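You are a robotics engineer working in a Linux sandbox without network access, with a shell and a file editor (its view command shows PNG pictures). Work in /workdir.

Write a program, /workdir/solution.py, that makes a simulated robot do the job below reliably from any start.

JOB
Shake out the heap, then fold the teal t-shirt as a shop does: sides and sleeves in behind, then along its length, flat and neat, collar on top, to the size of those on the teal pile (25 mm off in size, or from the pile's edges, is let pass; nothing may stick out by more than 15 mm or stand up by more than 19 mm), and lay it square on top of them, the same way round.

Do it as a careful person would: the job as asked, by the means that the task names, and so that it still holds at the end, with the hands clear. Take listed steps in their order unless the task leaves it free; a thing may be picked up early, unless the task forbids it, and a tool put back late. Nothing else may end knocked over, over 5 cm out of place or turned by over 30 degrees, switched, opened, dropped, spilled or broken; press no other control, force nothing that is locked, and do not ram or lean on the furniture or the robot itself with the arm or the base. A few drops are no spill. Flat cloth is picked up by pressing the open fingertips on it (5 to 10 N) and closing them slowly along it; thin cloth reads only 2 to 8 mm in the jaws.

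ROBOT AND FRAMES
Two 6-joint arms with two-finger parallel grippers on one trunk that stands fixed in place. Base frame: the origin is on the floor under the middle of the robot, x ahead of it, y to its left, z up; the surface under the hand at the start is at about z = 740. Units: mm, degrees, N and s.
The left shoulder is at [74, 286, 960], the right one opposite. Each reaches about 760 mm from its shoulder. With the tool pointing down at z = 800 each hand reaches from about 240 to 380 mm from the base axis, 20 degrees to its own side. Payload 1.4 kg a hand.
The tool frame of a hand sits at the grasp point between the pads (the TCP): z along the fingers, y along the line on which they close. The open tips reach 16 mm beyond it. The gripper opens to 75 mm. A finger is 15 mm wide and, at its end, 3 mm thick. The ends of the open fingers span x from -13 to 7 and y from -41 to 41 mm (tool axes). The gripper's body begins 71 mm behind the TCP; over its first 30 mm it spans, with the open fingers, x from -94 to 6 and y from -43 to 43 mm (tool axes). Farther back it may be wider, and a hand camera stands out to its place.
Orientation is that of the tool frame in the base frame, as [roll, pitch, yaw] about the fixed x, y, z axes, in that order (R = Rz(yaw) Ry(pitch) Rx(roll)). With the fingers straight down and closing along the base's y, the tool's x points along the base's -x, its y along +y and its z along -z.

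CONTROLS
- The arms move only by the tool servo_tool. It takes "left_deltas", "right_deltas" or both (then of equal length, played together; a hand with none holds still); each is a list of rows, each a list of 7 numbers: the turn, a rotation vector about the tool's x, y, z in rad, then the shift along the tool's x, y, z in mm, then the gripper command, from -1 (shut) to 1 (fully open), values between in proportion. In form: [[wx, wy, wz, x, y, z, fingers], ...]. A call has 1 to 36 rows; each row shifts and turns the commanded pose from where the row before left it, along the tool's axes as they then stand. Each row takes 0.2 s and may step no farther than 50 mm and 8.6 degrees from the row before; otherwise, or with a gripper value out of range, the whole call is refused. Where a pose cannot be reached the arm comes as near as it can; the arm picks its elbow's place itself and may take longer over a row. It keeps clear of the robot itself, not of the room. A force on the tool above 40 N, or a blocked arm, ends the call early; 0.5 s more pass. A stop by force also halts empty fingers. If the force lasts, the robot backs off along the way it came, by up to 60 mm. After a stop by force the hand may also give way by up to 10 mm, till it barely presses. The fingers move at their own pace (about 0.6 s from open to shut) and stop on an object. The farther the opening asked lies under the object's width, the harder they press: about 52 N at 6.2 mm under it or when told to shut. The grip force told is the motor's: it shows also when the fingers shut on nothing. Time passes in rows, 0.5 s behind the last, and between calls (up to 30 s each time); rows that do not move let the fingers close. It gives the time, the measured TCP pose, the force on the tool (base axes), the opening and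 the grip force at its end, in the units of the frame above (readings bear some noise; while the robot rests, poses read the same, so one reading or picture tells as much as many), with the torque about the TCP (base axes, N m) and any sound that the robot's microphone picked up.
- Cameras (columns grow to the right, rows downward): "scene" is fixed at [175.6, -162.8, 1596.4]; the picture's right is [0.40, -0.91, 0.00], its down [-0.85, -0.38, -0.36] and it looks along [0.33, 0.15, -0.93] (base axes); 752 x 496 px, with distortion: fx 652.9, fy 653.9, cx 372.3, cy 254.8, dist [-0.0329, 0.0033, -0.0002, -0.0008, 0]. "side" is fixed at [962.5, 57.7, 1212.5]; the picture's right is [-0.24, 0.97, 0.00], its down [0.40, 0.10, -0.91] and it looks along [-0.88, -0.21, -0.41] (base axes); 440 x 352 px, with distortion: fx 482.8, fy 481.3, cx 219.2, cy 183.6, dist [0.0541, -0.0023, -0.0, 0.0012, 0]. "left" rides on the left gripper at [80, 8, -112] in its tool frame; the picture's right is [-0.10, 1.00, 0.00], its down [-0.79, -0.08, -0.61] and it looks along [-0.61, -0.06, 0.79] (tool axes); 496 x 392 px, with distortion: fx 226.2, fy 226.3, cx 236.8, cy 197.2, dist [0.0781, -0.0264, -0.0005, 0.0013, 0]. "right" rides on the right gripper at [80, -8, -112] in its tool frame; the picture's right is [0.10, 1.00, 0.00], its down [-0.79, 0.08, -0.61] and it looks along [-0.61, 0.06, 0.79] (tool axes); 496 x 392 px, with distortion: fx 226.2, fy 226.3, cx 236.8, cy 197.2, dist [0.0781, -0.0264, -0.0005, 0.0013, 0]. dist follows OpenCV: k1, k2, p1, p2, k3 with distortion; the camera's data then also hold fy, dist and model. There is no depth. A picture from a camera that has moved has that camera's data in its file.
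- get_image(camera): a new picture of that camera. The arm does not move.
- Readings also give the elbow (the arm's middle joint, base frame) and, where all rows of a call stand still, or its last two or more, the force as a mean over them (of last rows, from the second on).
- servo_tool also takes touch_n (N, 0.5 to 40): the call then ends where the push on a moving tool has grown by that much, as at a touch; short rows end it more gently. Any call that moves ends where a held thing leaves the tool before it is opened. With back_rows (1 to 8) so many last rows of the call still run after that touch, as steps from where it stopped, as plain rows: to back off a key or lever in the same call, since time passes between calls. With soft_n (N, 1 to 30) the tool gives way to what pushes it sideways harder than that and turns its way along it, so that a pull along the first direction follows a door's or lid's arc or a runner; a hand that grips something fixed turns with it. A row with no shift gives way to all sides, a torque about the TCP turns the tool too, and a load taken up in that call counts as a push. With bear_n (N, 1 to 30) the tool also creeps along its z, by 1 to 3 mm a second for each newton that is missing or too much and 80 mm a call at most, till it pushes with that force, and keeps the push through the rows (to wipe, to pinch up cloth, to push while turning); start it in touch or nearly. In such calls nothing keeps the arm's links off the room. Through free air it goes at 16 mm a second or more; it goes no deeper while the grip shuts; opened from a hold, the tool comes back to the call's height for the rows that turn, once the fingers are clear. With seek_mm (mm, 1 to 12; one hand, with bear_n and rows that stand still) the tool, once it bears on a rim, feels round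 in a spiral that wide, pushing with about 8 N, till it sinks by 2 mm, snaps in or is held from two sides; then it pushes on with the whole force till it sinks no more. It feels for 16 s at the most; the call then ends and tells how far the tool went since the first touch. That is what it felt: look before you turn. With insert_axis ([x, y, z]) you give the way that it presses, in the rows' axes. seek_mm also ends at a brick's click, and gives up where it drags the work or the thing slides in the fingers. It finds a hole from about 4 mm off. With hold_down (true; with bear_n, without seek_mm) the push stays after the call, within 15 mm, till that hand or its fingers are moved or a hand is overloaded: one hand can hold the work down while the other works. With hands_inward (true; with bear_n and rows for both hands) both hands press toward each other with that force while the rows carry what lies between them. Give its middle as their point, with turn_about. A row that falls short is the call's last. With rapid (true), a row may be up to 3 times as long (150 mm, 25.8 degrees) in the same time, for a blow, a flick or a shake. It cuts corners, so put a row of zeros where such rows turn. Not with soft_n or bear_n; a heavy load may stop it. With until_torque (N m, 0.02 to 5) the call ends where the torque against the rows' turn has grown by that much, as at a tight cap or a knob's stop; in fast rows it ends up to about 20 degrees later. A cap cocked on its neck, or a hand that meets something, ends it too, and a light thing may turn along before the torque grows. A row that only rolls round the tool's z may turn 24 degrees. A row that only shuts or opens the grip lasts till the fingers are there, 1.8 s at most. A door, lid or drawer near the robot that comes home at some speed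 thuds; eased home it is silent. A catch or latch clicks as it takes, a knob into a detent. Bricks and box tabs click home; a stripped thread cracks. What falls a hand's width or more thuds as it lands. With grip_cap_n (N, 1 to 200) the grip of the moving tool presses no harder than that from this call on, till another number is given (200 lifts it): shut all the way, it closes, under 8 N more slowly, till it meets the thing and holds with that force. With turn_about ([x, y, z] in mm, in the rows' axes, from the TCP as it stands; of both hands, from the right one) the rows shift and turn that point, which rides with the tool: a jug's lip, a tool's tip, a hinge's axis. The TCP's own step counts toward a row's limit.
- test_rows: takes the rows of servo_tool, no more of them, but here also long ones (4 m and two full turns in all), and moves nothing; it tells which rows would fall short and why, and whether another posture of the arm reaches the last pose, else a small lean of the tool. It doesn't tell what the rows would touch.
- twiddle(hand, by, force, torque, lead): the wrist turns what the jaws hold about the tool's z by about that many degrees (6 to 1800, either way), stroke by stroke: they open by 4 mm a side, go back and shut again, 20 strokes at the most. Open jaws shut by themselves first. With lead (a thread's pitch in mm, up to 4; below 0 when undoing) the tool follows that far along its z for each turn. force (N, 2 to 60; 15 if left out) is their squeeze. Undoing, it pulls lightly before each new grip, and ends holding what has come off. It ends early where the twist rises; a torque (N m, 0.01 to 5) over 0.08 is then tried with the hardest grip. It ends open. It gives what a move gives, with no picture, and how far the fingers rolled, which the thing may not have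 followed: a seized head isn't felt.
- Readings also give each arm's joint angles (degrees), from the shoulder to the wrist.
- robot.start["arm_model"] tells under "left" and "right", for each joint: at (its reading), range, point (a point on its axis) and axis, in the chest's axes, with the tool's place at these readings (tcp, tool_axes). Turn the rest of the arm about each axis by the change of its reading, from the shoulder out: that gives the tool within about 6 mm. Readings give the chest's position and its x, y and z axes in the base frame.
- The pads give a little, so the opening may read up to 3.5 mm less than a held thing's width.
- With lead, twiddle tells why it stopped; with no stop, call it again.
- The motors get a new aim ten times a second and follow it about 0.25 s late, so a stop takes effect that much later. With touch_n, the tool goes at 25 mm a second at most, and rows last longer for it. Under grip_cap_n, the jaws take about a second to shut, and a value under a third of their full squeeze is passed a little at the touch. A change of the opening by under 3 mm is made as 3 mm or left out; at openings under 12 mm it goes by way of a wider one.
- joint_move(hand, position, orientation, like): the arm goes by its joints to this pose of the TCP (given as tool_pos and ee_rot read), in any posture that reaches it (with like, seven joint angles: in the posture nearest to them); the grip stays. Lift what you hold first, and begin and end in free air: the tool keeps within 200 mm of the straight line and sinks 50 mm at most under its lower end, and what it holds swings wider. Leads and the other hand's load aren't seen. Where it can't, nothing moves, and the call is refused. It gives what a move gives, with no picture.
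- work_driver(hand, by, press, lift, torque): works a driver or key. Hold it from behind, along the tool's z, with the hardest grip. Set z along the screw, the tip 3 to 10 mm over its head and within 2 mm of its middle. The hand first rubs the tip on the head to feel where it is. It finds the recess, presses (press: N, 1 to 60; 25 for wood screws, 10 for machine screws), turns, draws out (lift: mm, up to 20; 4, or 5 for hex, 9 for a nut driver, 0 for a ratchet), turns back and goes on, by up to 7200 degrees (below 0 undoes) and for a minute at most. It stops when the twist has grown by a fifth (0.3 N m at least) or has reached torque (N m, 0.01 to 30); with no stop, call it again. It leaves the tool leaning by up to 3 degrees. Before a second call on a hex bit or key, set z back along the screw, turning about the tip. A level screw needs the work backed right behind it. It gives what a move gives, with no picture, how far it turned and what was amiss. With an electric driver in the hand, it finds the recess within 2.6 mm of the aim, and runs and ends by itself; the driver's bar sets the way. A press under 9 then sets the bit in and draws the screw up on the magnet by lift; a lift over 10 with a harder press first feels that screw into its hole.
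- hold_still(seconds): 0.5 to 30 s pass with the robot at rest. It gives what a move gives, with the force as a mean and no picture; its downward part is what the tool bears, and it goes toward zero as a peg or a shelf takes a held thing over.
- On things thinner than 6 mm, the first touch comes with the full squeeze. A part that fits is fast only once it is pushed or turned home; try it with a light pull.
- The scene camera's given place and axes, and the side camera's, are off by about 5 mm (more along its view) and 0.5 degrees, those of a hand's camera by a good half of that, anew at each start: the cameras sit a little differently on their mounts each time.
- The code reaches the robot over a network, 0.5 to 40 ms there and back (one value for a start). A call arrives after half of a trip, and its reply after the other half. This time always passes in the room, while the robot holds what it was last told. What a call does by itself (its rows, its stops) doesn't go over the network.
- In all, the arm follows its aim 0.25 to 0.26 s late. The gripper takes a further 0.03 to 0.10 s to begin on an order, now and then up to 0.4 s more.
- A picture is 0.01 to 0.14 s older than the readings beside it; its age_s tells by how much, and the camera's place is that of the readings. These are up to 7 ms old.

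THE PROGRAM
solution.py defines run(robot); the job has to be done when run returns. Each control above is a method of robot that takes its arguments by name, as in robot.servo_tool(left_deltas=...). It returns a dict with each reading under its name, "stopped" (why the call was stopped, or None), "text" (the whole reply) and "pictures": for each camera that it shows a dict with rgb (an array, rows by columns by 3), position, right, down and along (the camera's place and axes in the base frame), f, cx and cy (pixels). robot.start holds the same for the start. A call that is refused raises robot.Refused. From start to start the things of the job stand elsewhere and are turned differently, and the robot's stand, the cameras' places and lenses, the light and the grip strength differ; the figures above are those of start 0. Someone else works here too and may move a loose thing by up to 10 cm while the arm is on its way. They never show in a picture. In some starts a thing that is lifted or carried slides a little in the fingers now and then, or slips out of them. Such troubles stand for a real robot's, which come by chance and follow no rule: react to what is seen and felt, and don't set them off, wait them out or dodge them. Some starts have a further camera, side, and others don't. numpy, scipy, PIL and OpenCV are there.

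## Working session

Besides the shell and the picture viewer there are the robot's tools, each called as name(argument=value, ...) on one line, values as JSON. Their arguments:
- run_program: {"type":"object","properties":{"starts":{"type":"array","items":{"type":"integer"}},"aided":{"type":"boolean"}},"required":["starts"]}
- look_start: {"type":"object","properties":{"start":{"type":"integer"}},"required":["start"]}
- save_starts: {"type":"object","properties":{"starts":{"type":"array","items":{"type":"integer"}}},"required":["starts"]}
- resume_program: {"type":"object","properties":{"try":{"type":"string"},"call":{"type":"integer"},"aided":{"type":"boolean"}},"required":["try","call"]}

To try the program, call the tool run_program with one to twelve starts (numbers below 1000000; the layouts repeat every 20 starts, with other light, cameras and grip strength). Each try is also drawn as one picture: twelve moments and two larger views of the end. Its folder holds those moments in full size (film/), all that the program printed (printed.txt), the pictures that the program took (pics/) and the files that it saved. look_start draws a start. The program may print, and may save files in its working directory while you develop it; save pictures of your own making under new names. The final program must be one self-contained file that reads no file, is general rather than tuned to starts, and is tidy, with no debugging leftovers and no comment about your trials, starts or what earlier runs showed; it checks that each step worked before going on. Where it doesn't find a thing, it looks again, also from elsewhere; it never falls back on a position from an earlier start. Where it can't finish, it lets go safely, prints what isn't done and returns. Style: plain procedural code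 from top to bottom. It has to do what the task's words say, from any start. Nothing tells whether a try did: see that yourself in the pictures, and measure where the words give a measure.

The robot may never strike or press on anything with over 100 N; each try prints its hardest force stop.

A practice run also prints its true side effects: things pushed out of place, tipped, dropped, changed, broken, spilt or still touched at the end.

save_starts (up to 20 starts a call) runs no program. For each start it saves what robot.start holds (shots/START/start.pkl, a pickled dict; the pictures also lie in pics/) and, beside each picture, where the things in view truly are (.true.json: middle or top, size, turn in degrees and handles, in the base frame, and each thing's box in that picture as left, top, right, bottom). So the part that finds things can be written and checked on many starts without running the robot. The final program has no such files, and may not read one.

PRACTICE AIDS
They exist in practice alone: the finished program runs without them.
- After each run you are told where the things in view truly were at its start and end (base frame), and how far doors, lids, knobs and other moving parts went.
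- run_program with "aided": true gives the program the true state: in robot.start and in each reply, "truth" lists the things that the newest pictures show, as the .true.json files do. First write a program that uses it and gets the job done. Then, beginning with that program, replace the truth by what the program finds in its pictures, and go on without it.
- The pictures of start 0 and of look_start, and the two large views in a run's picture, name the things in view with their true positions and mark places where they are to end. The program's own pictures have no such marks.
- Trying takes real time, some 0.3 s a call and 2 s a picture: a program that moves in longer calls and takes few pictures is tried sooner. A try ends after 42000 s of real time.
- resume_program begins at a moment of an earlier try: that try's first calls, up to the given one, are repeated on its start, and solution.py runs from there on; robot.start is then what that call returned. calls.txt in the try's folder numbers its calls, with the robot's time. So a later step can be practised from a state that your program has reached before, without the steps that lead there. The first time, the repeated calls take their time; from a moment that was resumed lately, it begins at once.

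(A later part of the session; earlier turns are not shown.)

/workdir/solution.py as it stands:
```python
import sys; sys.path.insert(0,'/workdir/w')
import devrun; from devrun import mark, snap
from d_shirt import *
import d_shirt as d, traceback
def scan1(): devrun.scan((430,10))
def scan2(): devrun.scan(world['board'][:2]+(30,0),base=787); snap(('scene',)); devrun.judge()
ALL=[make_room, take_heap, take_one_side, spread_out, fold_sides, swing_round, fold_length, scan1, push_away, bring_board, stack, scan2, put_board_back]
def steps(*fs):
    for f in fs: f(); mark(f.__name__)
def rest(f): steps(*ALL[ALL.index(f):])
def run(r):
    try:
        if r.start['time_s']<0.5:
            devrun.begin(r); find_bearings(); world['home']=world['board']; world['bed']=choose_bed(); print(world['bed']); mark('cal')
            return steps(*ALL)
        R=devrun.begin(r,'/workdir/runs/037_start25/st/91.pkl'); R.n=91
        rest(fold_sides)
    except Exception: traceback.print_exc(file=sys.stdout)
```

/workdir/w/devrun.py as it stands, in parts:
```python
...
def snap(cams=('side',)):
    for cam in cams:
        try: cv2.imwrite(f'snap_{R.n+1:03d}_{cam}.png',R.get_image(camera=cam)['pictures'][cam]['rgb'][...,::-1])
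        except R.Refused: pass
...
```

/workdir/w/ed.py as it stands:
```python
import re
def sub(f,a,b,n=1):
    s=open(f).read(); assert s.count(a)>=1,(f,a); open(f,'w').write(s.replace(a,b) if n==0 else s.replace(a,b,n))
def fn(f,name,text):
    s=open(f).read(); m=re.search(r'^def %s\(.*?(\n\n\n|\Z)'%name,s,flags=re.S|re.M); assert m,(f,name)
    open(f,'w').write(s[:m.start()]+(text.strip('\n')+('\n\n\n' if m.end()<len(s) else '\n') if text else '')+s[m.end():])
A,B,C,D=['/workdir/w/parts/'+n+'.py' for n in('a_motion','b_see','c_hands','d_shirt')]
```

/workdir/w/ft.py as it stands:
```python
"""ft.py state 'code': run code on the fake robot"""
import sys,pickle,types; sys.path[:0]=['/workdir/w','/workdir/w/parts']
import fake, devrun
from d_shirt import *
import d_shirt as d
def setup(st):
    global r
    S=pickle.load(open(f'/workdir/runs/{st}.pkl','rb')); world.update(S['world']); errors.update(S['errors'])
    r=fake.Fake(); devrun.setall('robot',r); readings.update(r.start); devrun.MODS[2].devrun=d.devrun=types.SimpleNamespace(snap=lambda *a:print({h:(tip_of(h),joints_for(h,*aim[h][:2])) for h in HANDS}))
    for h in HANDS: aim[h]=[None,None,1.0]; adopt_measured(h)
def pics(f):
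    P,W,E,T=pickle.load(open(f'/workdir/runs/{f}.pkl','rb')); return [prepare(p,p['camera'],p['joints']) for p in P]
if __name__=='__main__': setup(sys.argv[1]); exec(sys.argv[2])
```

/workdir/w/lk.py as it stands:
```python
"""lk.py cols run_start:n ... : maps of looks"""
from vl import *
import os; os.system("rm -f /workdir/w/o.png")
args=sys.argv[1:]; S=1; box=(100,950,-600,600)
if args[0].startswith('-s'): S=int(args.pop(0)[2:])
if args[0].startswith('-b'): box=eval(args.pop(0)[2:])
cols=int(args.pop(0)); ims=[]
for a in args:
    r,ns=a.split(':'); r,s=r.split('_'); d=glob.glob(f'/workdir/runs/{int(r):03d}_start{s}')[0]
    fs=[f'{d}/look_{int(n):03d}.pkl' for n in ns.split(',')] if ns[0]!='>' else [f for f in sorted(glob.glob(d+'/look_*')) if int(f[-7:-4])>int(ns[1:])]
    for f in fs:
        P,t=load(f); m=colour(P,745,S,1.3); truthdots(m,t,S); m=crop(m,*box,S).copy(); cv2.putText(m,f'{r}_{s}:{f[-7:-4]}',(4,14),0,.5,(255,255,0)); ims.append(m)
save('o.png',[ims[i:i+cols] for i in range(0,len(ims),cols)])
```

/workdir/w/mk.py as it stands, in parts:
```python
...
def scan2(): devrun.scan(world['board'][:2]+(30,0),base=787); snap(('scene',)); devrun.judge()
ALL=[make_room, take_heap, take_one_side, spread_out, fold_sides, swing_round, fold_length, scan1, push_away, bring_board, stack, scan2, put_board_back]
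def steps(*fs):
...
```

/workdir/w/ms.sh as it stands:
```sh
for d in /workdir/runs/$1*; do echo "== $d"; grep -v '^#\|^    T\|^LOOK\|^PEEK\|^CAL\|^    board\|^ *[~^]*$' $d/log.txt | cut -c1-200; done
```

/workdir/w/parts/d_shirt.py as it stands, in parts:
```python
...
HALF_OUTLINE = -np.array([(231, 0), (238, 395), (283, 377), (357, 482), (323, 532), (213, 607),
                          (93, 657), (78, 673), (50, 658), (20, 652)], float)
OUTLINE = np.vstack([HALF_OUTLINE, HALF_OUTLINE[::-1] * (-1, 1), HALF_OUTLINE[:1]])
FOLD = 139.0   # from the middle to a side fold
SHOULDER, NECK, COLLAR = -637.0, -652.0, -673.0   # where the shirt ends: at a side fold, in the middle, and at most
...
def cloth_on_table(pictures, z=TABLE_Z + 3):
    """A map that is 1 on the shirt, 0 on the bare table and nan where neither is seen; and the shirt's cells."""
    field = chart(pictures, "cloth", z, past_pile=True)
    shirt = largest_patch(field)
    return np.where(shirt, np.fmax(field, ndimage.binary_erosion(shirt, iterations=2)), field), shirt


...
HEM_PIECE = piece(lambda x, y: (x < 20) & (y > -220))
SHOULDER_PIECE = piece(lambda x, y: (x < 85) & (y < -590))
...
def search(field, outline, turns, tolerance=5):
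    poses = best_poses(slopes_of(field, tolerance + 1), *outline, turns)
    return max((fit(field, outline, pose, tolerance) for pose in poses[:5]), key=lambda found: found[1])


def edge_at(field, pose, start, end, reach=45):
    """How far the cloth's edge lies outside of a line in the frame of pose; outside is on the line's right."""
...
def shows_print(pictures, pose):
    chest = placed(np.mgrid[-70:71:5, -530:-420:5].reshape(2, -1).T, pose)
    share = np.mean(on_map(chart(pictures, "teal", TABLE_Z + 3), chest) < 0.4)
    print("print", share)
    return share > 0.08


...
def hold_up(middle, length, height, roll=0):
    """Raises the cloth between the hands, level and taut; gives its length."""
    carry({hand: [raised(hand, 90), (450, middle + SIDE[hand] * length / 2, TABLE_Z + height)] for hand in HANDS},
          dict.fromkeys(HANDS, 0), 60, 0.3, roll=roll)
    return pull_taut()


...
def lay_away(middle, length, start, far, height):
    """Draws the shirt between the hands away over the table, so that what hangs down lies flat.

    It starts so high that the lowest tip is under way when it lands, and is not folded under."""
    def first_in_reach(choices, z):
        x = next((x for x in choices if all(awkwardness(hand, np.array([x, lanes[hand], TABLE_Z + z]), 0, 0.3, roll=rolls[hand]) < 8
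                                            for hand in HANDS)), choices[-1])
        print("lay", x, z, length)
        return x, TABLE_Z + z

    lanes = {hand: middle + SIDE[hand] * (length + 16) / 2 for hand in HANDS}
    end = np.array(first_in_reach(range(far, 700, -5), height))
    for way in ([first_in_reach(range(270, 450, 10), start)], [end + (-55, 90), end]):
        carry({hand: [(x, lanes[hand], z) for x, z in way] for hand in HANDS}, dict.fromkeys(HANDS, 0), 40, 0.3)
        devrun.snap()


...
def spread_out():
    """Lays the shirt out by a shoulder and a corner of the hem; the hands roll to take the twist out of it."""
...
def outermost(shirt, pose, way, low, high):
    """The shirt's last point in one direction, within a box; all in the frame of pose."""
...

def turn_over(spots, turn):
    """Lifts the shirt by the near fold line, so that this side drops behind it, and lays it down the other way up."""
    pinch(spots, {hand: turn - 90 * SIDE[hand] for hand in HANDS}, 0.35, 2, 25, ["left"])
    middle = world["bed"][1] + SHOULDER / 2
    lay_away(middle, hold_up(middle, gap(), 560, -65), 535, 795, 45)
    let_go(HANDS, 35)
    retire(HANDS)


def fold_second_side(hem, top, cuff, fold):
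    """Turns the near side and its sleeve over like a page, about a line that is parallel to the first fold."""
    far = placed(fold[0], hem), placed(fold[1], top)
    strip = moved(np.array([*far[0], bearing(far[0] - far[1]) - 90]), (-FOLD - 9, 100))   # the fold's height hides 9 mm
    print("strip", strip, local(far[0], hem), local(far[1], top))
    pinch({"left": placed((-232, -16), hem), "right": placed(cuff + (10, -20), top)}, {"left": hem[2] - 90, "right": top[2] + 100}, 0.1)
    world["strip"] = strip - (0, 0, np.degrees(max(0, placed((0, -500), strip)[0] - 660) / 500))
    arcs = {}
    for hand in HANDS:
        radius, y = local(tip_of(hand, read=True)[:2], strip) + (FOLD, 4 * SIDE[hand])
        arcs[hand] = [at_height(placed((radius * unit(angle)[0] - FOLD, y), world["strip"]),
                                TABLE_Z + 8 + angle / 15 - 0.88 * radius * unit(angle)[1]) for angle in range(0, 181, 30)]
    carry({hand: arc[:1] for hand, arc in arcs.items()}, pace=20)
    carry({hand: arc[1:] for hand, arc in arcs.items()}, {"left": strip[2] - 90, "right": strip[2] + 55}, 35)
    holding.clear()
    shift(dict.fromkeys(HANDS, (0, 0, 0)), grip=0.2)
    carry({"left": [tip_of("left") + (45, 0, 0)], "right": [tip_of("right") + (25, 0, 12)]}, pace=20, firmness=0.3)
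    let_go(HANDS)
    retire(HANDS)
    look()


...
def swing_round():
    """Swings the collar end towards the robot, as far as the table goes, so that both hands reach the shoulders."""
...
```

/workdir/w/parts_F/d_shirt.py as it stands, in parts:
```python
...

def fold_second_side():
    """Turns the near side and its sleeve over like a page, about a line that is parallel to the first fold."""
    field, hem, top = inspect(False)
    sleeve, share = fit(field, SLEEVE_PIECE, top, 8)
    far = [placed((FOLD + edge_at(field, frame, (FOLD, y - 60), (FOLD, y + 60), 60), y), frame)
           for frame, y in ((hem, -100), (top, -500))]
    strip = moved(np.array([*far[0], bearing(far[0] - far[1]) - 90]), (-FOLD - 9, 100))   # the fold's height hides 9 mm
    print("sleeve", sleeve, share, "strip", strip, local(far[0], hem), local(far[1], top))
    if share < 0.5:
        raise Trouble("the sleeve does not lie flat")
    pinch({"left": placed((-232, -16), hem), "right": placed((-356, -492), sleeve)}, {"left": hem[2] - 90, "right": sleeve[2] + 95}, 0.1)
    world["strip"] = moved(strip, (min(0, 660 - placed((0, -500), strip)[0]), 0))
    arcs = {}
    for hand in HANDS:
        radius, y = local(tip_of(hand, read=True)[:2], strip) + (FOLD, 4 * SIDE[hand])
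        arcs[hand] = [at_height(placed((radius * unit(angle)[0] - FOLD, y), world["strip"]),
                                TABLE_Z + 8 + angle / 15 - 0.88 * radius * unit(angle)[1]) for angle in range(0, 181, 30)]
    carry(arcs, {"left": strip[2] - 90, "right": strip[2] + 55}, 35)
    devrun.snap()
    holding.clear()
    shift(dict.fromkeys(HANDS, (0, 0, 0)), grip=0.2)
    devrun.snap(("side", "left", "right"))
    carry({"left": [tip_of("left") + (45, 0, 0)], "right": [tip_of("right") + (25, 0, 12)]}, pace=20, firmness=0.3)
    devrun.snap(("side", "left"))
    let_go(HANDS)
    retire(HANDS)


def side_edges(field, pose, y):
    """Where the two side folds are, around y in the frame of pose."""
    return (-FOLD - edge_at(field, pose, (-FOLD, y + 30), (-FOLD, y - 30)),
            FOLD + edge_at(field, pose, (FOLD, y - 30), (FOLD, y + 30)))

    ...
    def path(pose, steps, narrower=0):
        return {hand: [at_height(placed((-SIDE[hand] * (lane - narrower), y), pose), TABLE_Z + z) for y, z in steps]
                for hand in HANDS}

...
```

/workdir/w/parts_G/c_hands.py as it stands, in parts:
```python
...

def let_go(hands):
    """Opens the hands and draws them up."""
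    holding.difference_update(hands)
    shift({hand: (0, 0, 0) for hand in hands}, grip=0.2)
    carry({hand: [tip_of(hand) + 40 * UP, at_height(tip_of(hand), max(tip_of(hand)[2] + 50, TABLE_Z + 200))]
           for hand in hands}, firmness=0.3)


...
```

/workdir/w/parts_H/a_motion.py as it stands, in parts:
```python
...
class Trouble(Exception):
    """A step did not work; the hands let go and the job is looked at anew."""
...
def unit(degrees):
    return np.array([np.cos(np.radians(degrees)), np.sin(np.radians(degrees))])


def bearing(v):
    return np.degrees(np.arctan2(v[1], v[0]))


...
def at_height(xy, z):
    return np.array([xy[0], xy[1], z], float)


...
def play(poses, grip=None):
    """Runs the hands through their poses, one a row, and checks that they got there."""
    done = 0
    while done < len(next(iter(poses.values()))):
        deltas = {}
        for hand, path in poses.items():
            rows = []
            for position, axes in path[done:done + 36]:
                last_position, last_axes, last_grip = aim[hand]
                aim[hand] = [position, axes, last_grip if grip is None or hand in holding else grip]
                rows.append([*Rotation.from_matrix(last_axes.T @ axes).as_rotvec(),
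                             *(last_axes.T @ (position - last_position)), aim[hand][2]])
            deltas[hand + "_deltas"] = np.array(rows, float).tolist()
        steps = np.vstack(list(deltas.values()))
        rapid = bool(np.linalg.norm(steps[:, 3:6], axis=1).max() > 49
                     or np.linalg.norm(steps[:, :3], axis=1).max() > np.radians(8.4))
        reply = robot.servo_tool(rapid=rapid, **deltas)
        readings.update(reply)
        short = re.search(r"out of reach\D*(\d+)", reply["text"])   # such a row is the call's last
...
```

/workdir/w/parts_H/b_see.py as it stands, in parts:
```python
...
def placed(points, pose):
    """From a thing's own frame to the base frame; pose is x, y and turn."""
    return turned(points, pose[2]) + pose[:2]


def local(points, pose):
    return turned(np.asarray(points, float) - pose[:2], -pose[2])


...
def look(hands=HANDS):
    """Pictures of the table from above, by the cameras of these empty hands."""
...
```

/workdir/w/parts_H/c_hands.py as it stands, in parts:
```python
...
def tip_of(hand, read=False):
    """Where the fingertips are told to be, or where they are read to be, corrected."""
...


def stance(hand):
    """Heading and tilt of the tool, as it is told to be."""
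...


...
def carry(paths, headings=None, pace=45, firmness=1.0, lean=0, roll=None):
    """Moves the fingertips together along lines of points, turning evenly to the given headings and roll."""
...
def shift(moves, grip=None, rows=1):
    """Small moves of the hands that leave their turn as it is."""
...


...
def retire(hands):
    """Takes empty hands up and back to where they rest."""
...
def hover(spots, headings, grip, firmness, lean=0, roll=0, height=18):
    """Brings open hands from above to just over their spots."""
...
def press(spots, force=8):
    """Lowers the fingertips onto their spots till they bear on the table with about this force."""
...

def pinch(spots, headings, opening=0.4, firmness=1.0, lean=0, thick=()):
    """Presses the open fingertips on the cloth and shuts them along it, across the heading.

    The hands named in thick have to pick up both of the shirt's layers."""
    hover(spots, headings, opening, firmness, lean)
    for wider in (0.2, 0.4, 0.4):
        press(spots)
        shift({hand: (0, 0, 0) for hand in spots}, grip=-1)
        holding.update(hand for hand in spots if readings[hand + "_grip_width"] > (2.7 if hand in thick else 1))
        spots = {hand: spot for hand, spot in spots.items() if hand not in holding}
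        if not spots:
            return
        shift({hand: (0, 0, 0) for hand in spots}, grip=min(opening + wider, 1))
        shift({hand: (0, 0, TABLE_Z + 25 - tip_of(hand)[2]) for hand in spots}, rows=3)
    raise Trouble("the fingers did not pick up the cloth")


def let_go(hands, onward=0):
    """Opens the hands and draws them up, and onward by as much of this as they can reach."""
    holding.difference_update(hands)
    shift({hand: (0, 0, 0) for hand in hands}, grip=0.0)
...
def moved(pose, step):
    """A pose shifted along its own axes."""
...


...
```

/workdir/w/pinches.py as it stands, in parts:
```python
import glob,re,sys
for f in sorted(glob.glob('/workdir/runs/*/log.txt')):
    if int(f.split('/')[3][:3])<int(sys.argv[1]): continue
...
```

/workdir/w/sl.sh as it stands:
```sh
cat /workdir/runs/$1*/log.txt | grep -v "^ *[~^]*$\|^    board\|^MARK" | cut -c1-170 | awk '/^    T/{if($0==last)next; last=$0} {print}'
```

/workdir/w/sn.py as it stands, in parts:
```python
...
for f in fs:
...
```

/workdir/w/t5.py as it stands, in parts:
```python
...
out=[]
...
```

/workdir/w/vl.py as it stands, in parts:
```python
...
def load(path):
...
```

```bash
cd /workdir; python3 - <<'E'
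import sys; sys.path.insert(0,'w')
from ed import *
sub(A,'''                aim[hand] = [position, axes, last_grip if grip is None or hand in holding else grip]
''','''                aim[hand] = [position, axes, last_grip if grips[hand] is None or hand in holding else grips[hand]]
''')
sub(A,'''    """Runs the hands through their poses, one a row, and checks that they got there."""
    done = 0
''','''    """Runs the hands through their poses, one a row, and checks that they got there; grip is for all or for each."""
    grips = grip if isinstance(grip, dict) else dict.fromkeys(poses, grip)
    done = 0
''')
fn(C,'pinch','''
def pinch(spots, headings, opening=0.4, firmness=1.0, lean=0, thick=()):
    """Presses the open fingertips on the cloth and shuts them along it, across the heading.

    The hands named in thick open wider, as they have to pick up both of the shirt's layers."""
    def openings(wider):
        return {hand: min(opening + 0.25 * (hand in thick) + wider, 1) for hand in spots}

    hover(spots, headings, openings(0), firmness, lean)
    for wider in (0.2, 0.4, 0.4):
        press(spots)
        shift({hand: (0, 0, 0) for hand in spots}, grip=-1)
        holding.update(hand for hand in spots if readings[hand + "_grip_width"] > (2.7 if hand in thick else 1))
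        spots = {hand: spot for hand, spot in spots.items() if hand not in holding}
        if not spots:
            return
        shift({hand: (0, 0, 0) for hand in spots}, grip=openings(wider))
        shift({hand: (0, 0, TABLE_Z + 25 - tip_of(hand)[2]) for hand in spots}, rows=3)
    raise Trouble("the fingers did not pick up the cloth")
''')
fn(C,'let_go','''
def let_go(hands):
    """Opens the hands and draws them up."""
    holding.difference_update(hands)
    shift({hand: (0, 0, 0) for hand in hands}, grip=0.1)
    carry({hand: [at_height(tip_of(hand), max(tip_of(hand)[2] + 30, TABLE_Z + 200))] for hand in hands}, pace=40, firmness=0.3)
''')
sub(D,'''    end = np.array(first_in_reach(range(far, 700, -5), height))
    for way in ([first_in_reach(range(270, 450, 10), start)], [end + (-55, 90), end]):
        carry({hand: [(x, lanes[hand], z) for x, z in way] for hand in HANDS}, dict.fromkeys(HANDS, 0), 40, 0.3)
        devrun.snap()
''','''    for x, z in (first_in_reach(range(270, 450, 10), start), first_in_reach(range(far, 700, -5), height)):
        carry({hand: [(x, lanes[hand], z)] for hand in HANDS}, dict.fromkeys(HANDS, 0), 40, 0.3)
''')
sub(D,"return share > 0.08","return share > 0.025")
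fn(D,'turn_over','''
def find_flat_shirt():
    """Maps the spread shirt; gives its pose as the hem and as the near shoulder show it, and whether it lies face up."""
    pictures = look()
    field, shirt = cloth_on_table(pictures)
    (hem, hem_share), (top, top_share) = (search(field, outline, range(-21, 22, 3)) for outline in (HEM_PIECE, SHOULDER_PIECE))
    print("inspect", hem, hem_share, top, top_share)
    if min(hem_share, top_share) < 0.55 or np.linalg.norm(placed((0, NECK), top) - placed((0, NECK), hem)) > 90:
        raise Trouble("the shirt does not lie flat")
    return field, shirt, hem, top, shows_print(pictures, top)


def hem_corner(shirt, hem):
    return outermost(shirt, hem, (-1, 1), (-300, -150), (0, 50))


def fold_first_side():
    """Lifts the shirt, face up, by the near fold line, so that this side drops behind it, and lays it on its face."""
    for attempt in range(2):
        _, shirt, hem, top, face_up = find_flat_shirt()
        if face_up:
            break
        if attempt:
            raise Trouble("the shirt's front is not to be seen")
        pinch({"left": placed(hem_corner(shirt, hem) + (12, -8), hem), "right": placed((-208, -598), top)},
              {"left": hem[2], "right": top[2]})
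        spread_out()
    edge = outermost(shirt, hem, (0, 1), (-FOLD - 40, -100), (-FOLD - 25, 50))[1]
    pinch({"left": placed((-FOLD - 4, edge - 22), hem), "right": placed((-FOLD - 12, SHOULDER + 20), top)},
          {hand: top[2] - 90 * SIDE[hand] for hand in HANDS}, 0.1, 2, 25, ["left"])
    middle = world["bed"][1] + SHOULDER / 2
    lay_away(middle, hold_up(middle, gap(), 560, -65), 540, 795, 45)
    let_go(HANDS)
    retire(HANDS)
''')
fn(D,'fold_second_side','''
def fold_second_side():
    """Pulls the near sleeve straight, and turns this side over like a page, about a line parallel to the first fold."""
    field, shirt, hem, top, face_up = find_flat_shirt()
    body = np.array([*hem[:2], bearing(hem[:2] - placed((0, NECK), top)) - 90])
    far = [(FOLD + 10 + edge_at(field, body, (FOLD + 10, y - 60), (FOLD + 10, y + 60)), y) for y in (-100, -500)]
    cuff = placed(outermost(shirt, body, (-1, 0), (-450, -560), (0, -400)), body)
    slack = {"left": 0, "right": placed(CUFF, body) - cuff}
    print("fold", far, "slack", slack, body)
    if face_up or np.linalg.norm(slack["right"]) > 85:
        raise Trouble("the first side is not folded in neatly")
    far = placed(far, body)
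    strip = moved(np.array([*far[0], bearing(far[0] - far[1]) - 90]), (-FOLD - 9, 100))   # the fold's height hides 9 mm
    pinch({"left": placed(hem_corner(shirt, hem) + (-2, -14), hem), "right": cuff + (10, -20)},
          {"left": hem[2] - 90, "right": top[2] + 100}, 0.1)
    world["strip"] = strip - (0, 0, np.degrees(max(0, placed((0, -500), strip)[0] - 660) / 500))
    print("strip", strip, world["strip"])
    arcs = {}
    for hand in HANDS:
        radius, y = local(tip_of(hand, read=True)[:2] + slack[hand], strip) + (FOLD, 4 * SIDE[hand])
        arcs[hand] = [at_height(placed((radius * unit(angle)[0] - FOLD, y), world["strip"]),
                                TABLE_Z + 8 + angle / 15 - 0.88 * radius * unit(angle)[1]) for angle in range(0, 181, 30)]
    carry({hand: [at_height(tip_of(hand), TABLE_Z + 8), arc[0]] for hand, arc in arcs.items()}, pace=20)
    devrun.snap(("scene",))
    carry({hand: arc[1:] for hand, arc in arcs.items()}, {"left": strip[2] - 90, "right": strip[2] + 55}, 35)
    holding.clear()
    shift(dict.fromkeys(HANDS, (0, 0, 0)), grip=0.1)
    carry({"left": [tip_of("left") + (45, 0, z) for z in (0, 180)], "right": [tip_of("right") + (25, 0, z) for z in (12, 180)]},
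          pace=25, firmness=0.3)
    retire(HANDS)
    look()
''')
fn(D,'fold_sides','')
sub(D,"FOLD = 139.0 ","CUFF = HALF_OUTLINE[3]   # the near sleeve's outermost tip\nFOLD = 139.0 ")
sub('w/mk.py','spread_out, fold_sides,','spread_out, fold_first_side, fold_second_side,')
E
cat > /tmp/t4.py <<'E'
d.devrun.keep=lambda *a:0; d.devrun.snap=lambda *a:print('   ',*[(tip_of(h),np.array(stance(h))) for h in HANDS])
seq=[pics("069_start46/look_122"),pics("069_start46/look_101"),pics("069_start46/look_122"),None,None]
d.look=lambda *a:seq.pop(0)
pi=d.pinch
def pin(*a): pi(*a); print('pinch'); d.devrun.snap()
d.pinch=pin
fold_first_side(); fold_second_side(); swing_round(); print(r.t)
E
python3 w/ft.py 069_start46/st/94 "$(cat /tmp/t4.py)"; sed -e 's/start46\/look_122/start58\/look_134/g;s/start46\/look_101/start58\/look_112/' /tmp/t4.py > /tmp/t5.py; python3 w/ft.py 069_start58/st/105 "$(cat /tmp/t5.py)"; grep -n "let_go(" w/parts/*.py
```

```text
inspect [671.6 295.4   1.3] 1.0 [722.3 288.5  -2. ] 0.8888888888888888
print 0.0
pinch
    (array([455.6, 278.9, 720. ]), array([1.3, 0. ])) (array([ 494.1, -302. ,  719.2]), array([-2.,  6.]))
side 635.8160740912707
side 635.8160740912707
lay 280 620 635.8160740912707
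lay 820 100 635.8160740912707
inspect [675.1 249.2   1. ] 0.9322033898305084 [661.3 253.3   3.1] 0.9111111111111111
print 0.24921630094043887
pinch
    (array([532.7, 222.2, 715. ]), array([-86.9,  24. ])) (array([ 544.1, -371.1,  718.6]), array([83.1, 27. ]))
lay 280 540 637.2990899471257
lay 795 45 637.2990899471257
inspect [671.6 295.4   1.3] 1.0 [722.3 288.5  -2. ] 0.8888888888888888
print 0.0
fold [(160.0, -100), (143.0, -500)] slack {'left': 0, 'right': array([-33.5, -41.4])} [671.6 295.4   2.5]
pinch
    (array([441.8, 272.6, 720.2]), array([-88.7,   0. ])) (array([ 379.3, -179.9,  723.5]), array([98.,  0.]))
strip [687.7 302.3   0. ] [687.7 302.3  -3.2]
    (array([440.7, 290.4, 748. ]), array([-88.7,  -0. ])) (array([ 316.9, -205.4,  748. ]), array([98.,  0.]))
swing [788.3 259.2 -43.2]
70.60000000000002
inspect [666.4 279.7   1.3] 0.7627118644067796 [735.3 284.7  -4.7] 0.7555555555555555
print 0.0
pinch
    (array([452.8, 228.5, 719. ]), array([1.3, 3. ])) (array([ 479. , -294.2,  718.5]), array([-4.7, -0. ]))
side 639.160536412744
side 639.1605364127438
lay 280 620 639.1605364127438
lay 820 100 639.1605364127438
inspect [679.4 257.9   3.6] 0.6610169491525424 [694.2 275.3   1.5] 0.8444444444444444
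print 0.34169278996865204
pinch
    (array([538.7, 223.5, 715.9]), array([-83.5,  27. ])) (array([ 559.6, -345.5,  712.3]), array([86.5, 24. ]))
lay 270 540 639.4951187738542
lay 795 45 639.4951187738542
inspect [666.4 279.7   1.3] 0.7627118644067796 [735.3 284.7  -4.7] 0.7555555555555555
print 0.0
fold [(157.0, -100), (141.0, -500)] slack {'left': 0, 'right': array([-73.1, -39.4])} [666.4 279.7   1.4]
pinch
    (array([438.9, 222.1, 720.2]), array([-88.7,   0. ])) (array([ 404.2, -191.2,  722.1]), array([95.3,  0. ]))
strip [679.4 285.9  -0.9] [679.4 285.9  -2.2]
    (array([437.7, 231.6, 748. ]), array([-88.7,   0. ])) (array([ 319.3, -226.6,  748. ]), array([95.3,  0. ]))
swing [780.7 244.5 -42.2]
71.10000000000002
w/parts/c_hands.py:168:def let_go(hands):
w/parts/d_shirt.py:163:    let_go(["left"])
w/parts/d_shirt.py:206:            let_go(["left" if length > 600 and attempt % 3 < 2 else "right"])
w/parts/d_shirt.py:210:        let_go(["right"])
w/parts/d_shirt.py:230:    let_go(HANDS)
w/parts/d_shirt.py:274:    let_go(HANDS)
w/parts/d_shirt.py:404:    let_go(HANDS)
```

```bash
cd /workdir; python3 w/mk.py 069_start46 94 'rest(fold_first_side)'
```

```text
(no output)
```

resume_program(try="069_start46", call=94, aided=true)

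```text
start 46: the program ran to its end; ended at 214 s after 59 calls; force stops 0; side effects: shirt board was pushed out of place; picture: runs/070_start46/film.png
truly, at the start (base frame, mm): teal t-shirt middle [518.0, -56.0, 784.0], its own corners (two of the hem, then the upper outer ends) [[507.0, 37.0, 744.0], [537.0, -67.0, 742.0], [390.0, 19.0, 752.0], [576.0, 14.0, 741.0]], the middle of its top edge [491.0, -167.0, 745.0], 12% lying open; smoked cupboard door middle [-99.0, 448.0, 1228.0], turned to 0.0 degrees (shut 0.0, open 110.0)
truly, at the end (base frame, mm): teal t-shirt middle [644.0, -52.0, 749.0], its own corners (two of the hem, then the upper outer ends) [[628.0, 303.0, 754.0], [730.0, 274.0, 746.0], [545.0, -210.0, 752.0], [686.0, -175.0, 772.0]], the middle of its top edge [571.0, -331.0, 742.0], 46% lying open; folded teal t-shirt middle [384.0, -590.0, 777.0], turned -89.0 degrees
truly, parts that move: smoked cupboard door turns from 0 (shut) to 110 (open) degrees: 0 at the start, 0 to 0 on the way, 0 at the end
```

```bash
cd /workdir; sh w/ms.sh 070; python3 w/lk.py -s1 -b150,1050,-520,450 4 '70_46:>102'
```

```text
== /workdir/runs/070_start46
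inspect [675.2 249.2   0.9] 0.9491525423728814 [661.4 253.3   2.9] 0.8888888888888888
print 0.24921630094043887
lay 280 540 638.3188426847853
lay 795 45 638.3188426847853
MARK fold_first_side 113 08:17:04
inspect [671.9 302.8  -0.9] 1.0 [711.8 298.4  -3. ] 0.9111111111111111
print 0.0
fold [(157.0, -100), (154.0, -500)] slack {'left': 0, 'right': array([-40.2, -36.7])} [671.9 302.8   0.5]
strip [681.6 304.    0.1] [681.6 304.   -2.5]
MARK fold_second_side 138 08:20:06
swing [782.8 262.1 -42.5]
MARK swing_round 146 08:21:06
end [760.3 294.4 -15.8] 0.5764705882352941
end [667.2 292.8  -6.4] 0.6363636363636364
lane 112.75 {'left': -648.5, 'right': -637.5} [769.9 291.7 -15.3] [676.7 291.1  -2.2] 250.5
Traceback (most recent call last):
  File "solution.py", line 17, in run
    rest(fold_first_side)
  File "solution.py", line 10, in rest
    def rest(f): steps(*ALL[ALL.index(f):])
  File "solution.py", line 9, in steps
    for f in fs: f(); mark(f.__name__)
  File "/workdir/w/parts/d_shirt.py", line 386, in fold_length
    pinch({hand: tip(hand, chest, ends[hand] + 2, 0)[:2] for hand in HANDS}, headings(chest), 0.2, 3, 27)
  File "/workdir/w/parts/c_hands.py", line 155, in pinch
    hover(spots, headings, openings(0), firmness, lean)
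  File "/workdir/w/parts/c_hands.py", line 131, in hover
    routes[hand] = postures(hand, tips, [(headings[hand], roll)] * 4, firmness, lean)
  File "/workdir/w/parts/c_hands.py", line 67, in postures
    raise Trouble(f"the {hand} hand cannot reach {np.round(tip)}")
a_motion.Trouble: the left hand cannot reach [ 491. -302.  758.]
```

View /workdir/w/o.png

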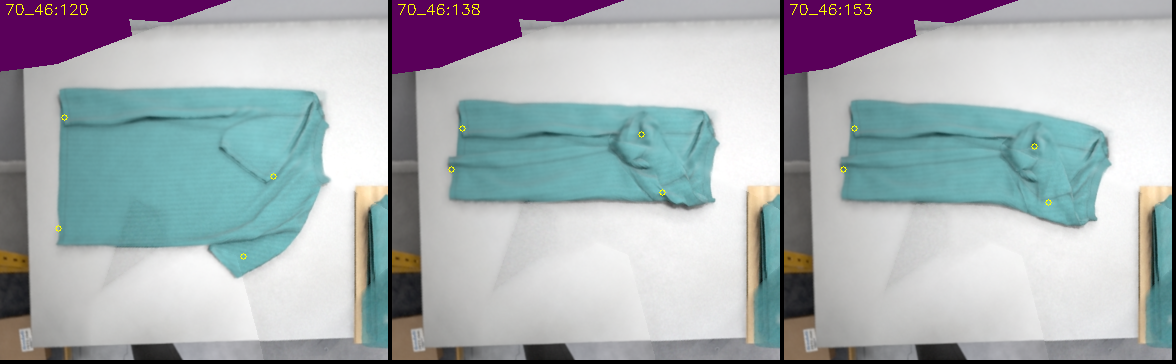

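```bash
cd /workdir; sh w/sl.sh 070 | sed -n '/^#102/,/^#147/p' | grep -v "^lay"; python3 w/lk.py -s2 -b330,880,-450,340 2 70_46:120,138,153; python3 w/sn.py 1 600 '070*/snap*'
```

```text
#102 2r 136.9s 7R  |l 533,230,833 e1,-1,8 F1,1,1 w50.7 |r 542,-376,828 e1,0,8 F0,0,1 w41.3
#103 2r 137.8s 2  |l 536,230,781 e4,-0,8 F1,-1,0 w50.7 |r 542,-377,777 e1,-1,9 F-3,2,1 w41.3
#104 7r 138.9s 3  |l 535,231,761 e6,-0,23 F-1,1,9 w51.1 |r 543,-377,758 e3,-1,26 F1,-2,8 w41.3
#105 41r 144.4s 1  |l 538,227,761 e9,-4,23 F-2,0,7 w3.9 |r 549,-376,758 e8,0,26 F-0,0,9 w3.5
#106 26r 147.6s 12R  |l 434,264,1310 e0,-3,-7 F-1,0,-5 w3.5 |r 441,-322,1306 e1,1,-4 F-1,1,-5 w2.0
    T [[485, 299, 954], [450, 284, 1251], [403, -255, 1090], [517, -201, 814]] neck [450, -340, 1145] open 0.15 top 1301.0
#107 7r 148.5s 1  |l 436,283,1312 e2,-8,-6 F2,-1,2 w3.5 |r 440,-340,1305 e-0,6,-4 F-0,2,-1 w2.0
#108 7r 149.2s 1  |l 437,293,1310 e3,-16,-8 F1,-3,2 w3.9 |r 442,-350,1298 e2,14,-10 F2,2,3 w2.0
#109 16r 150.9s 5  |l 262,281,1288 e-0,-12,-5 F1,-1,-3 w3.9 |r 273,-344,1287 e3,8,-3 F0,2,-1 w2.0
    T [[260, 302, 935], [280, 294, 1227], [225, -231, 1096], [300, -185, 809]] neck [274, -352, 1127] open 0.17 top 1288.0
#110 34r 155.4s 18  |l 778,293,805 e-1,-11,3 F2,-2,-1 w3.5 |r 781,-344,793 e-1,11,1 F-6,2,2 w2.0
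    T [[479, 304, 742], [761, 293, 753], [613, -233, 755], [410, -157, 741]] neck [666, -350, 742] open 0.71 top 792.0
#111 8r 156.3s 1  |l 778,297,806 e-1,-7,3 F2,-1,-0 w41.7 |r 782,-353,796 e0,3,4 F-4,1,1 w41.0
#112 5r 157.6s 4  |l 776,298,949 e-1,-6,-7 F5,-1,0 w41.7 |r 782,-355,941 e0,1,-5 F2,0,-1 w41.0
#113 2r 159.9s 9R  |l 334,262,1111 e-0,0,0 F2,-0,2 w41.7 |r 334,-302,1116 e-3,-2,5 F1,-1,2 w41.0
    T [[480, 304, 742], [758, 289, 746], [611, -232, 753], [410, -157, 741]] neck [664, -350, 742] open 0.74 top 775.0
#114 2r 162.2s 9R  |l 468,167,1037 e-2,-2,4 F-1,-1,-0 w0.0 |r 350,-116,1104 e-2,-1,4 F0,-2,-0 w0.0
#117 3r 165.8s 15R  |l 372,87,1201 e2,-3,-4 F1,-0,1 w0.0 |r 442,-522,1092 e-2,-2,4 F-2,1,-1 w0.0
#120 2r 168.0s 8R  |l 334,259,1113 e0,-3,2 F-0,-1,-0 w0.0 |r 336,-303,1111 e-0,-3,0 F-0,-1,-1 w0.0
LOOK 120
inspect [671.9 302.8  -0.9] 1.0 [711.8 298.4  -3. ] 0.9111111111111111
print 0.0
fold [(157.0, -100), (154.0, -500)] slack {'left': 0, 'right': array([-40.2, -36.7])} [671.9 302.8   0.5]
#121 3r 170.6s 8R  |l 442,289,832 e3,-2,7 F2,-1,1 w41.7 |r 372,-162,828 e2,1,5 F-1,0,1 w41.0
#122 1r 171.5s 2  |l 442,289,781 e3,-2,8 F0,-0,1 w41.7 |r 371,-162,777 e2,1,7 F0,-1,1 w41.0
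#123 7r 172.6s 3  |l 444,290,758 e8,-2,15 F0,-1,4 w41.7 |r 374,-163,758 e6,1,16 F-2,-1,8 w41.0
#124 8r 173.3s 1  |l 446,290,757 e10,-2,21 F-4,-0,10 w41.7 |r 374,-163,758 e6,1,16 F-3,-0,8 w41.0
#125 15r 174.4s 1  |l 458,290,758 e22,-2,22 F-0,-1,8 w2.3 |r 384,-160,758 e16,4,17 F-1,-0,7 w2.0
strip [681.6 304.    0.1] [681.6 304.   -2.5]
#126 21r 176.0s 5  |l 458,301,768 e-0,-4,5 F-2,-2,1 w2.3 |r 329,-184,763 e7,1,2 F3,1,-1 w2.0
    T [[485, 311, 742], [731, 275, 746], [565, -229, 753], [357, -176, 741]] neck [622, -346, 742] open 0.71 top 778.0
#128 53r 180.3s 18R  |l 624,295,781 e2,-1,5 F-6,2,1 w2.3 |r 712,-212,776 e1,0,8 F-6,-1,1 w2.0
    T [[617, 307, 747], [730, 275, 746], [571, -226, 754], [708, -189, 771]] neck [618, -345, 742] open 0.45 top 805.0
#129 16r 181.6s 1  |l 624,296,781 e3,-0,6 F-5,1,0 w41.3 |r 712,-211,774 e0,1,6 F3,-0,-0 w41.0
#130 32r 184.8s 13R  |l 663,309,964 e3,-1,9 F-6,-2,-2 w41.3 |r 734,-212,933 e-1,0,-13 F-1,1,-2 w41.0
#131 2r 186.9s 8R  |l 337,260,1117 e2,-1,6 F2,0,2 w41.3 |r 340,-297,1113 e3,3,2 F1,0,1 w41.0
#132 3r 189.2s 9R  |l 468,167,1038 e-3,-2,4 F-2,-1,-1 w0.0 |r 352,-116,1105 e1,-1,5 F0,1,1 w0.0
#135 4r 192.8s 15R  |l 371,89,1201 e2,-1,-4 F1,0,0 w0.0 |r 443,-518,1092 e-1,2,4 F1,-0,1 w0.0
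#138 3r 195.0s 8R  |l 334,260,1113 e-0,-1,2 F2,0,4 w0.0 |r 336,-301,1115 e-0,-1,4 F0,-0,0 w0.0
LOOK 138
    T [[628, 303, 754], [730, 274, 746], [570, -226, 753], [714, -172, 773]] neck [618, -345, 742] open 0.45 top 801.0
swing [782.8 262.1 -42.5]
#139 2r 196.7s 6R  |r 556,-195,850 e4,-3,11 F1,0,0 w30.0
#140 4r 197.6s 2  |r 556,-195,797 e4,-3,11 F-0,0,1 w30.0
#141 14r 198.7s 3  |r 559,-193,765 e8,-1,20 F-1,-1,5 w30.0
#142 30r 201.2s 10  |r 397,-46,758 e27,-7,12 F2,-2,4 w30.0
#143 1r 201.9s 1  |r 378,-33,758 e36,-1,13 F6,-0,4 w30.0
#144 2r 202.8s 2  |r 379,-33,763 e1,0,5 F-1,-1,1 w30.0
#145 3r 204.4s 5  |r 380,-35,934 e2,-4,-4 F-1,-2,-0 w30.0
#146 3r 205.9s 5R  |r 342,-299,1118 e5,1,7 F0,1,-1 w30.0
    T [[628, 303, 754], [730, 274, 746], [545, -210, 752], [686, -175, 772]] neck [571, -331, 742] open 0.46 top 803.0
#147 4r 208.2s 9R  |l 470,167,1036 e-1,-2,3 F-1,-0,-0 w0.0 |r 350,-119,1104 e-1,-4,4 F1,-1,1 w0.0
```

View /workdir/w/o.png

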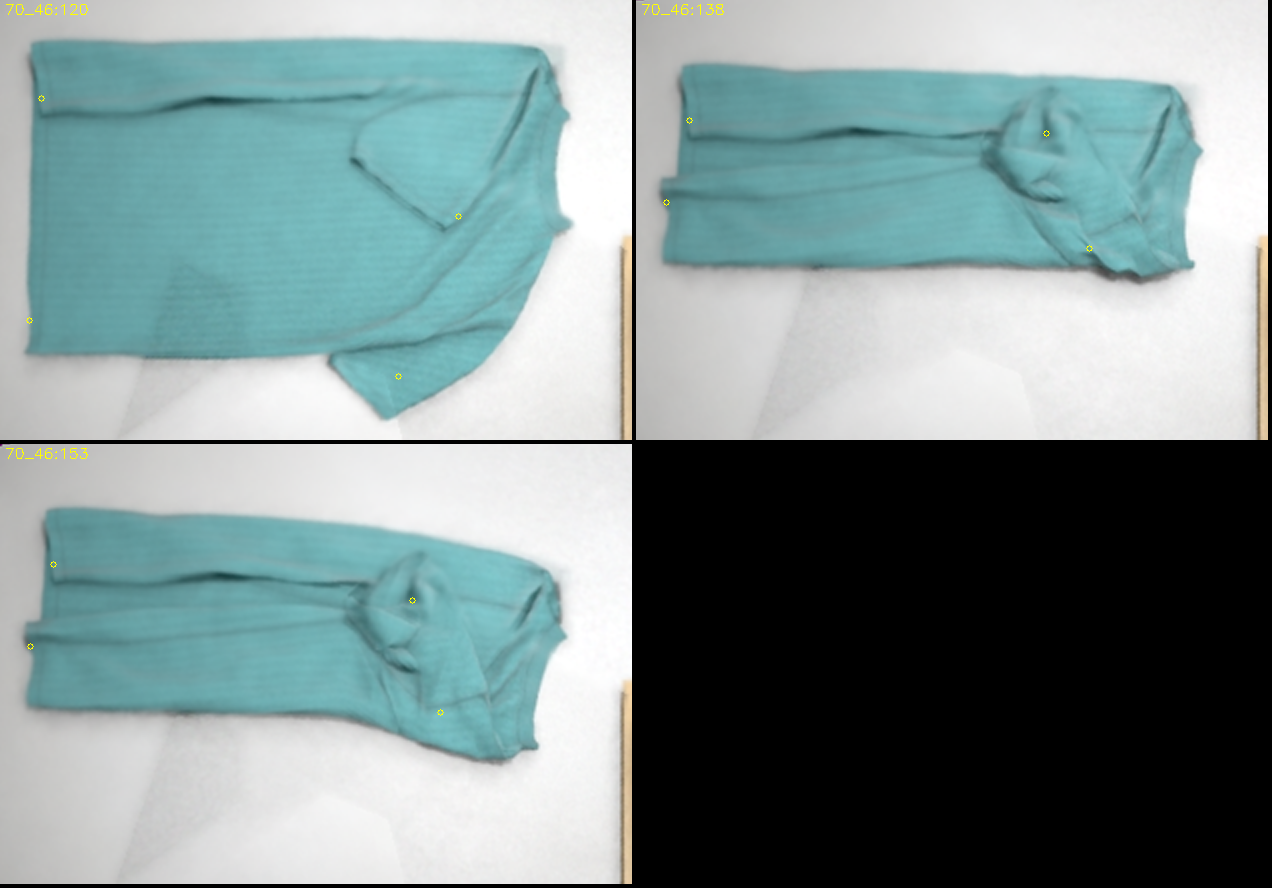

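View /workdir/w/o2.png

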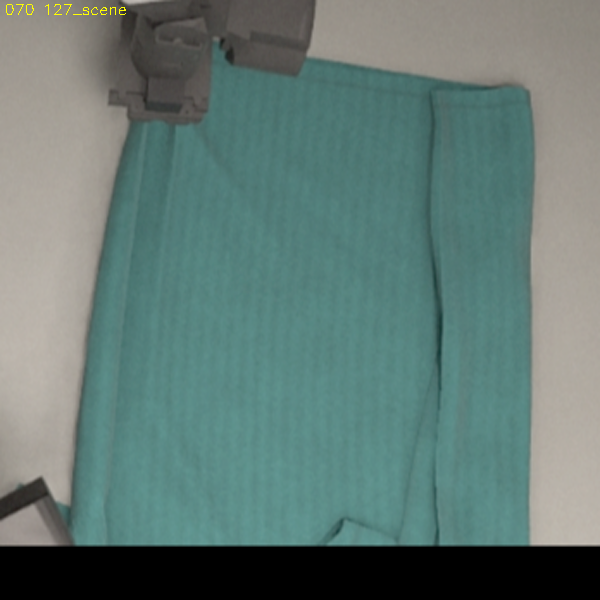

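```bash
cd /workdir; ls runs/069_start58/pics | grep side | head -30; cat runs/069_start58/pics/$(ls runs/069_start58/pics | grep side.json | head -1); sh w/sl.sh 069_start58 | grep -A1 "^#99 \|^#121 \|^#143 "; sh w/sl.sh 067_start58 | grep -A1 "^#125 \|^#147 "; ls runs/067_start58/snap* runs/037_start25/snap* runs/064_start25/snap* | head -40
```

```text
000_side.json
000_side.png
099_side.json
099_side.png
101_side.json
101_side.png
121_side.json
121_side.png
124_side.json
124_side.png
146_side.json
146_side.png
149_side.json
149_side.png
171_side.json
171_side.png
174_side.json
174_side.png
196_side.json
196_side.png
198_side.json
198_side.png
{"position": [840.2, -589.3, 1092.8], "right": [0.7593, 0.6507, 0.0], "down": [0.1232, -0.1438, -0.9819], "along": [-0.639, 0.7456, -0.1894], "f": 482.8, "cx": 219.2, "cy": 183.6, "fy": 481.3, "dist": [0.0541, -0.0023, -0.0, 0.0012, 0], "model": "radial", "age_s": 0.056}#99 14r 139.2s 5  |l 268,292,1374 e-3,-10,5 F1,-2,2 w3.5 |r 242,-324,1367 e-2,7,-0 F0,3,-2 w3.1
    T [[277, 295, 1371], [286, 232, 976], [301, -251, 832], [234, -245, 1244]] neck [276, -379, 1192] open 0.13 top 1377.0
--
#121 16r 174.6s 5  |l 276,269,1277 e3,-14,-3 F2,0,-4 w3.5 |r 254,-320,1289 e0,6,-7 F-0,2,2 w3.6
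    T [[288, 252, 935], [291, 259, 1273], [240, -270, 1098], [329, -200, 814]] neck [234, -360, 1115] open 0.16 top 1289.0
--
#143 17r 210.2s 5  |l 268,274,1278 e6,-14,-3 F1,-0,-4 w3.2 |r 244,-322,1280 e4,9,-9 F-0,2,1 w3.8
    T [[264, 291, 1265], [298, 261, 998], [319, -186, 850], [240, -245, 1109]] neck [257, -364, 1164] open 0.17 top 1291.0
#125 13r 172.5s 5  |l 270,289,1372 e-2,-10,4 F2,-4,-2 w3.6 |r 243,-323,1366 e-2,6,-1 F0,1,1 w3.0
    T [[284, 286, 1366], [278, 271, 954], [324, -243, 824], [219, -244, 1253]] neck [279, -382, 1177] open 0.12 top 1373.0
--
#147 18r 208.4s 5  |l 267,275,1286 e5,-14,-2 F1,-0,-4 w3.0 |r 245,-324,1289 e4,8,-10 F0,1,-1 w4.0
    T [[269, 291, 927], [275, 290, 1226], [245, -249, 1093], [261, -223, 812]] neck [252, -367, 1146] open 0.14 top 1299.0
runs/037_start25/snap_068_side.png
runs/037_start25/snap_070_side.png
runs/037_start25/snap_086_side.png
runs/037_start25/snap_088_side.png
runs/037_start25/snap_108_side.png
runs/037_start25/snap_110_side.png
runs/037_start25/snap_126_side.png
runs/037_start25/snap_128_side.png
runs/064_start25/snap_107_side.png
runs/064_start25/snap_109_side.png
runs/064_start25/snap_125_side.png
runs/064_start25/snap_127_side.png
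runs/064_start25/snap_128_left.png
runs/064_start25/snap_129_right.png
runs/064_start25/snap_131_side.png
runs/064_start25/snap_132_left.png
runs/064_start25/snap_156_side.png
runs/064_start25/snap_157_scene.png
runs/064_start25/snap_159_side.png
runs/064_start25/snap_160_scene.png
runs/064_start25/snap_162_side.png
runs/064_start25/snap_163_scene.png
runs/064_start25/snap_167_side.png
runs/064_start25/snap_168_scene.png
runs/064_start25/snap_170_side.png
runs/064_start25/snap_171_scene.png
runs/064_start25/snap_173_side.png
runs/064_start25/snap_174_scene.png
runs/064_start25/snap_177_side.png
runs/064_start25/snap_178_scene.png
runs/064_start25/snap_180_side.png
runs/064_start25/snap_181_scene.png
runs/064_start25/snap_196_side.png
runs/064_start25/snap_197_scene.png
runs/064_start25/snap_199_side.png
runs/064_start25/snap_200_scene.png
runs/064_start25/snap_203_side.png
runs/064_start25/snap_204_scene.png
runs/064_start25/snap_206_side.png
runs/064_start25/snap_207_scene.png
```

```bash
cd /workdir; cat > w/sp.py <<'E'
"""sp.py cols scale globs: full side snaps with the true corners"""
import sys,glob,cv2,json,re,numpy as np
cols,S=int(sys.argv[1]),float(sys.argv[2]); ims=[]
for f in sum([sorted(glob.glob('/workdir/runs/'+a)) for a in sys.argv[3:]],[]):
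    d=f.rsplit('/',1)[0]; n=int(f.split('snap_')[1][:3]); cam=f.split('_')[-1][:-4]; J=json.load(open(sorted(glob.glob(d+f'/pics/*{cam}.json'))[0])); T=None
    for l in open(d+'/log.txt'):
        if l[0]=='#' and int(l.split()[0][1:])>n: break
        if l.startswith('    T'): T=np.array(re.findall(r'-?\d+',l)[:15],float).reshape(5,3)
    im=cv2.resize(cv2.imread(f),None,fx=S,fy=S,interpolation=cv2.INTER_CUBIC); im=(255*(im/255)**.6).astype(np.uint8)
    q=(T-J['position'])@np.array([J['right'],J['down'],J['along']]).T
    for u in (q[:,:2]/q[:,2:]*J['f']+(J['cx'],J['cy']))*S: cv2.circle(im,tuple(int(v) for v in u),4,(0,255,255))
    cv2.putText(im,d[-11:]+' %d'%n,(4,14),0,.5,(0,255,255)); ims.append(im)
ims+=[ims[0]*0]*(-len(ims)%cols)
cv2.imwrite('/workdir/w/o2.png',np.vstack([np.hstack(ims[i:i+cols]) for i in range(0,len(ims),cols)]))
E
python3 w/sp.py 3 1.2 '037_start25/snap_086*' '064_start25/snap_107*' '069_start58/snap_100*' '069_start58/snap_122*' '067_start58/snap_126*' '067_start58/snap_148*' '069_start46/snap_089*' '069_start46/snap_110*' '067_start46/snap_089*'
```

```text
(no output)
```

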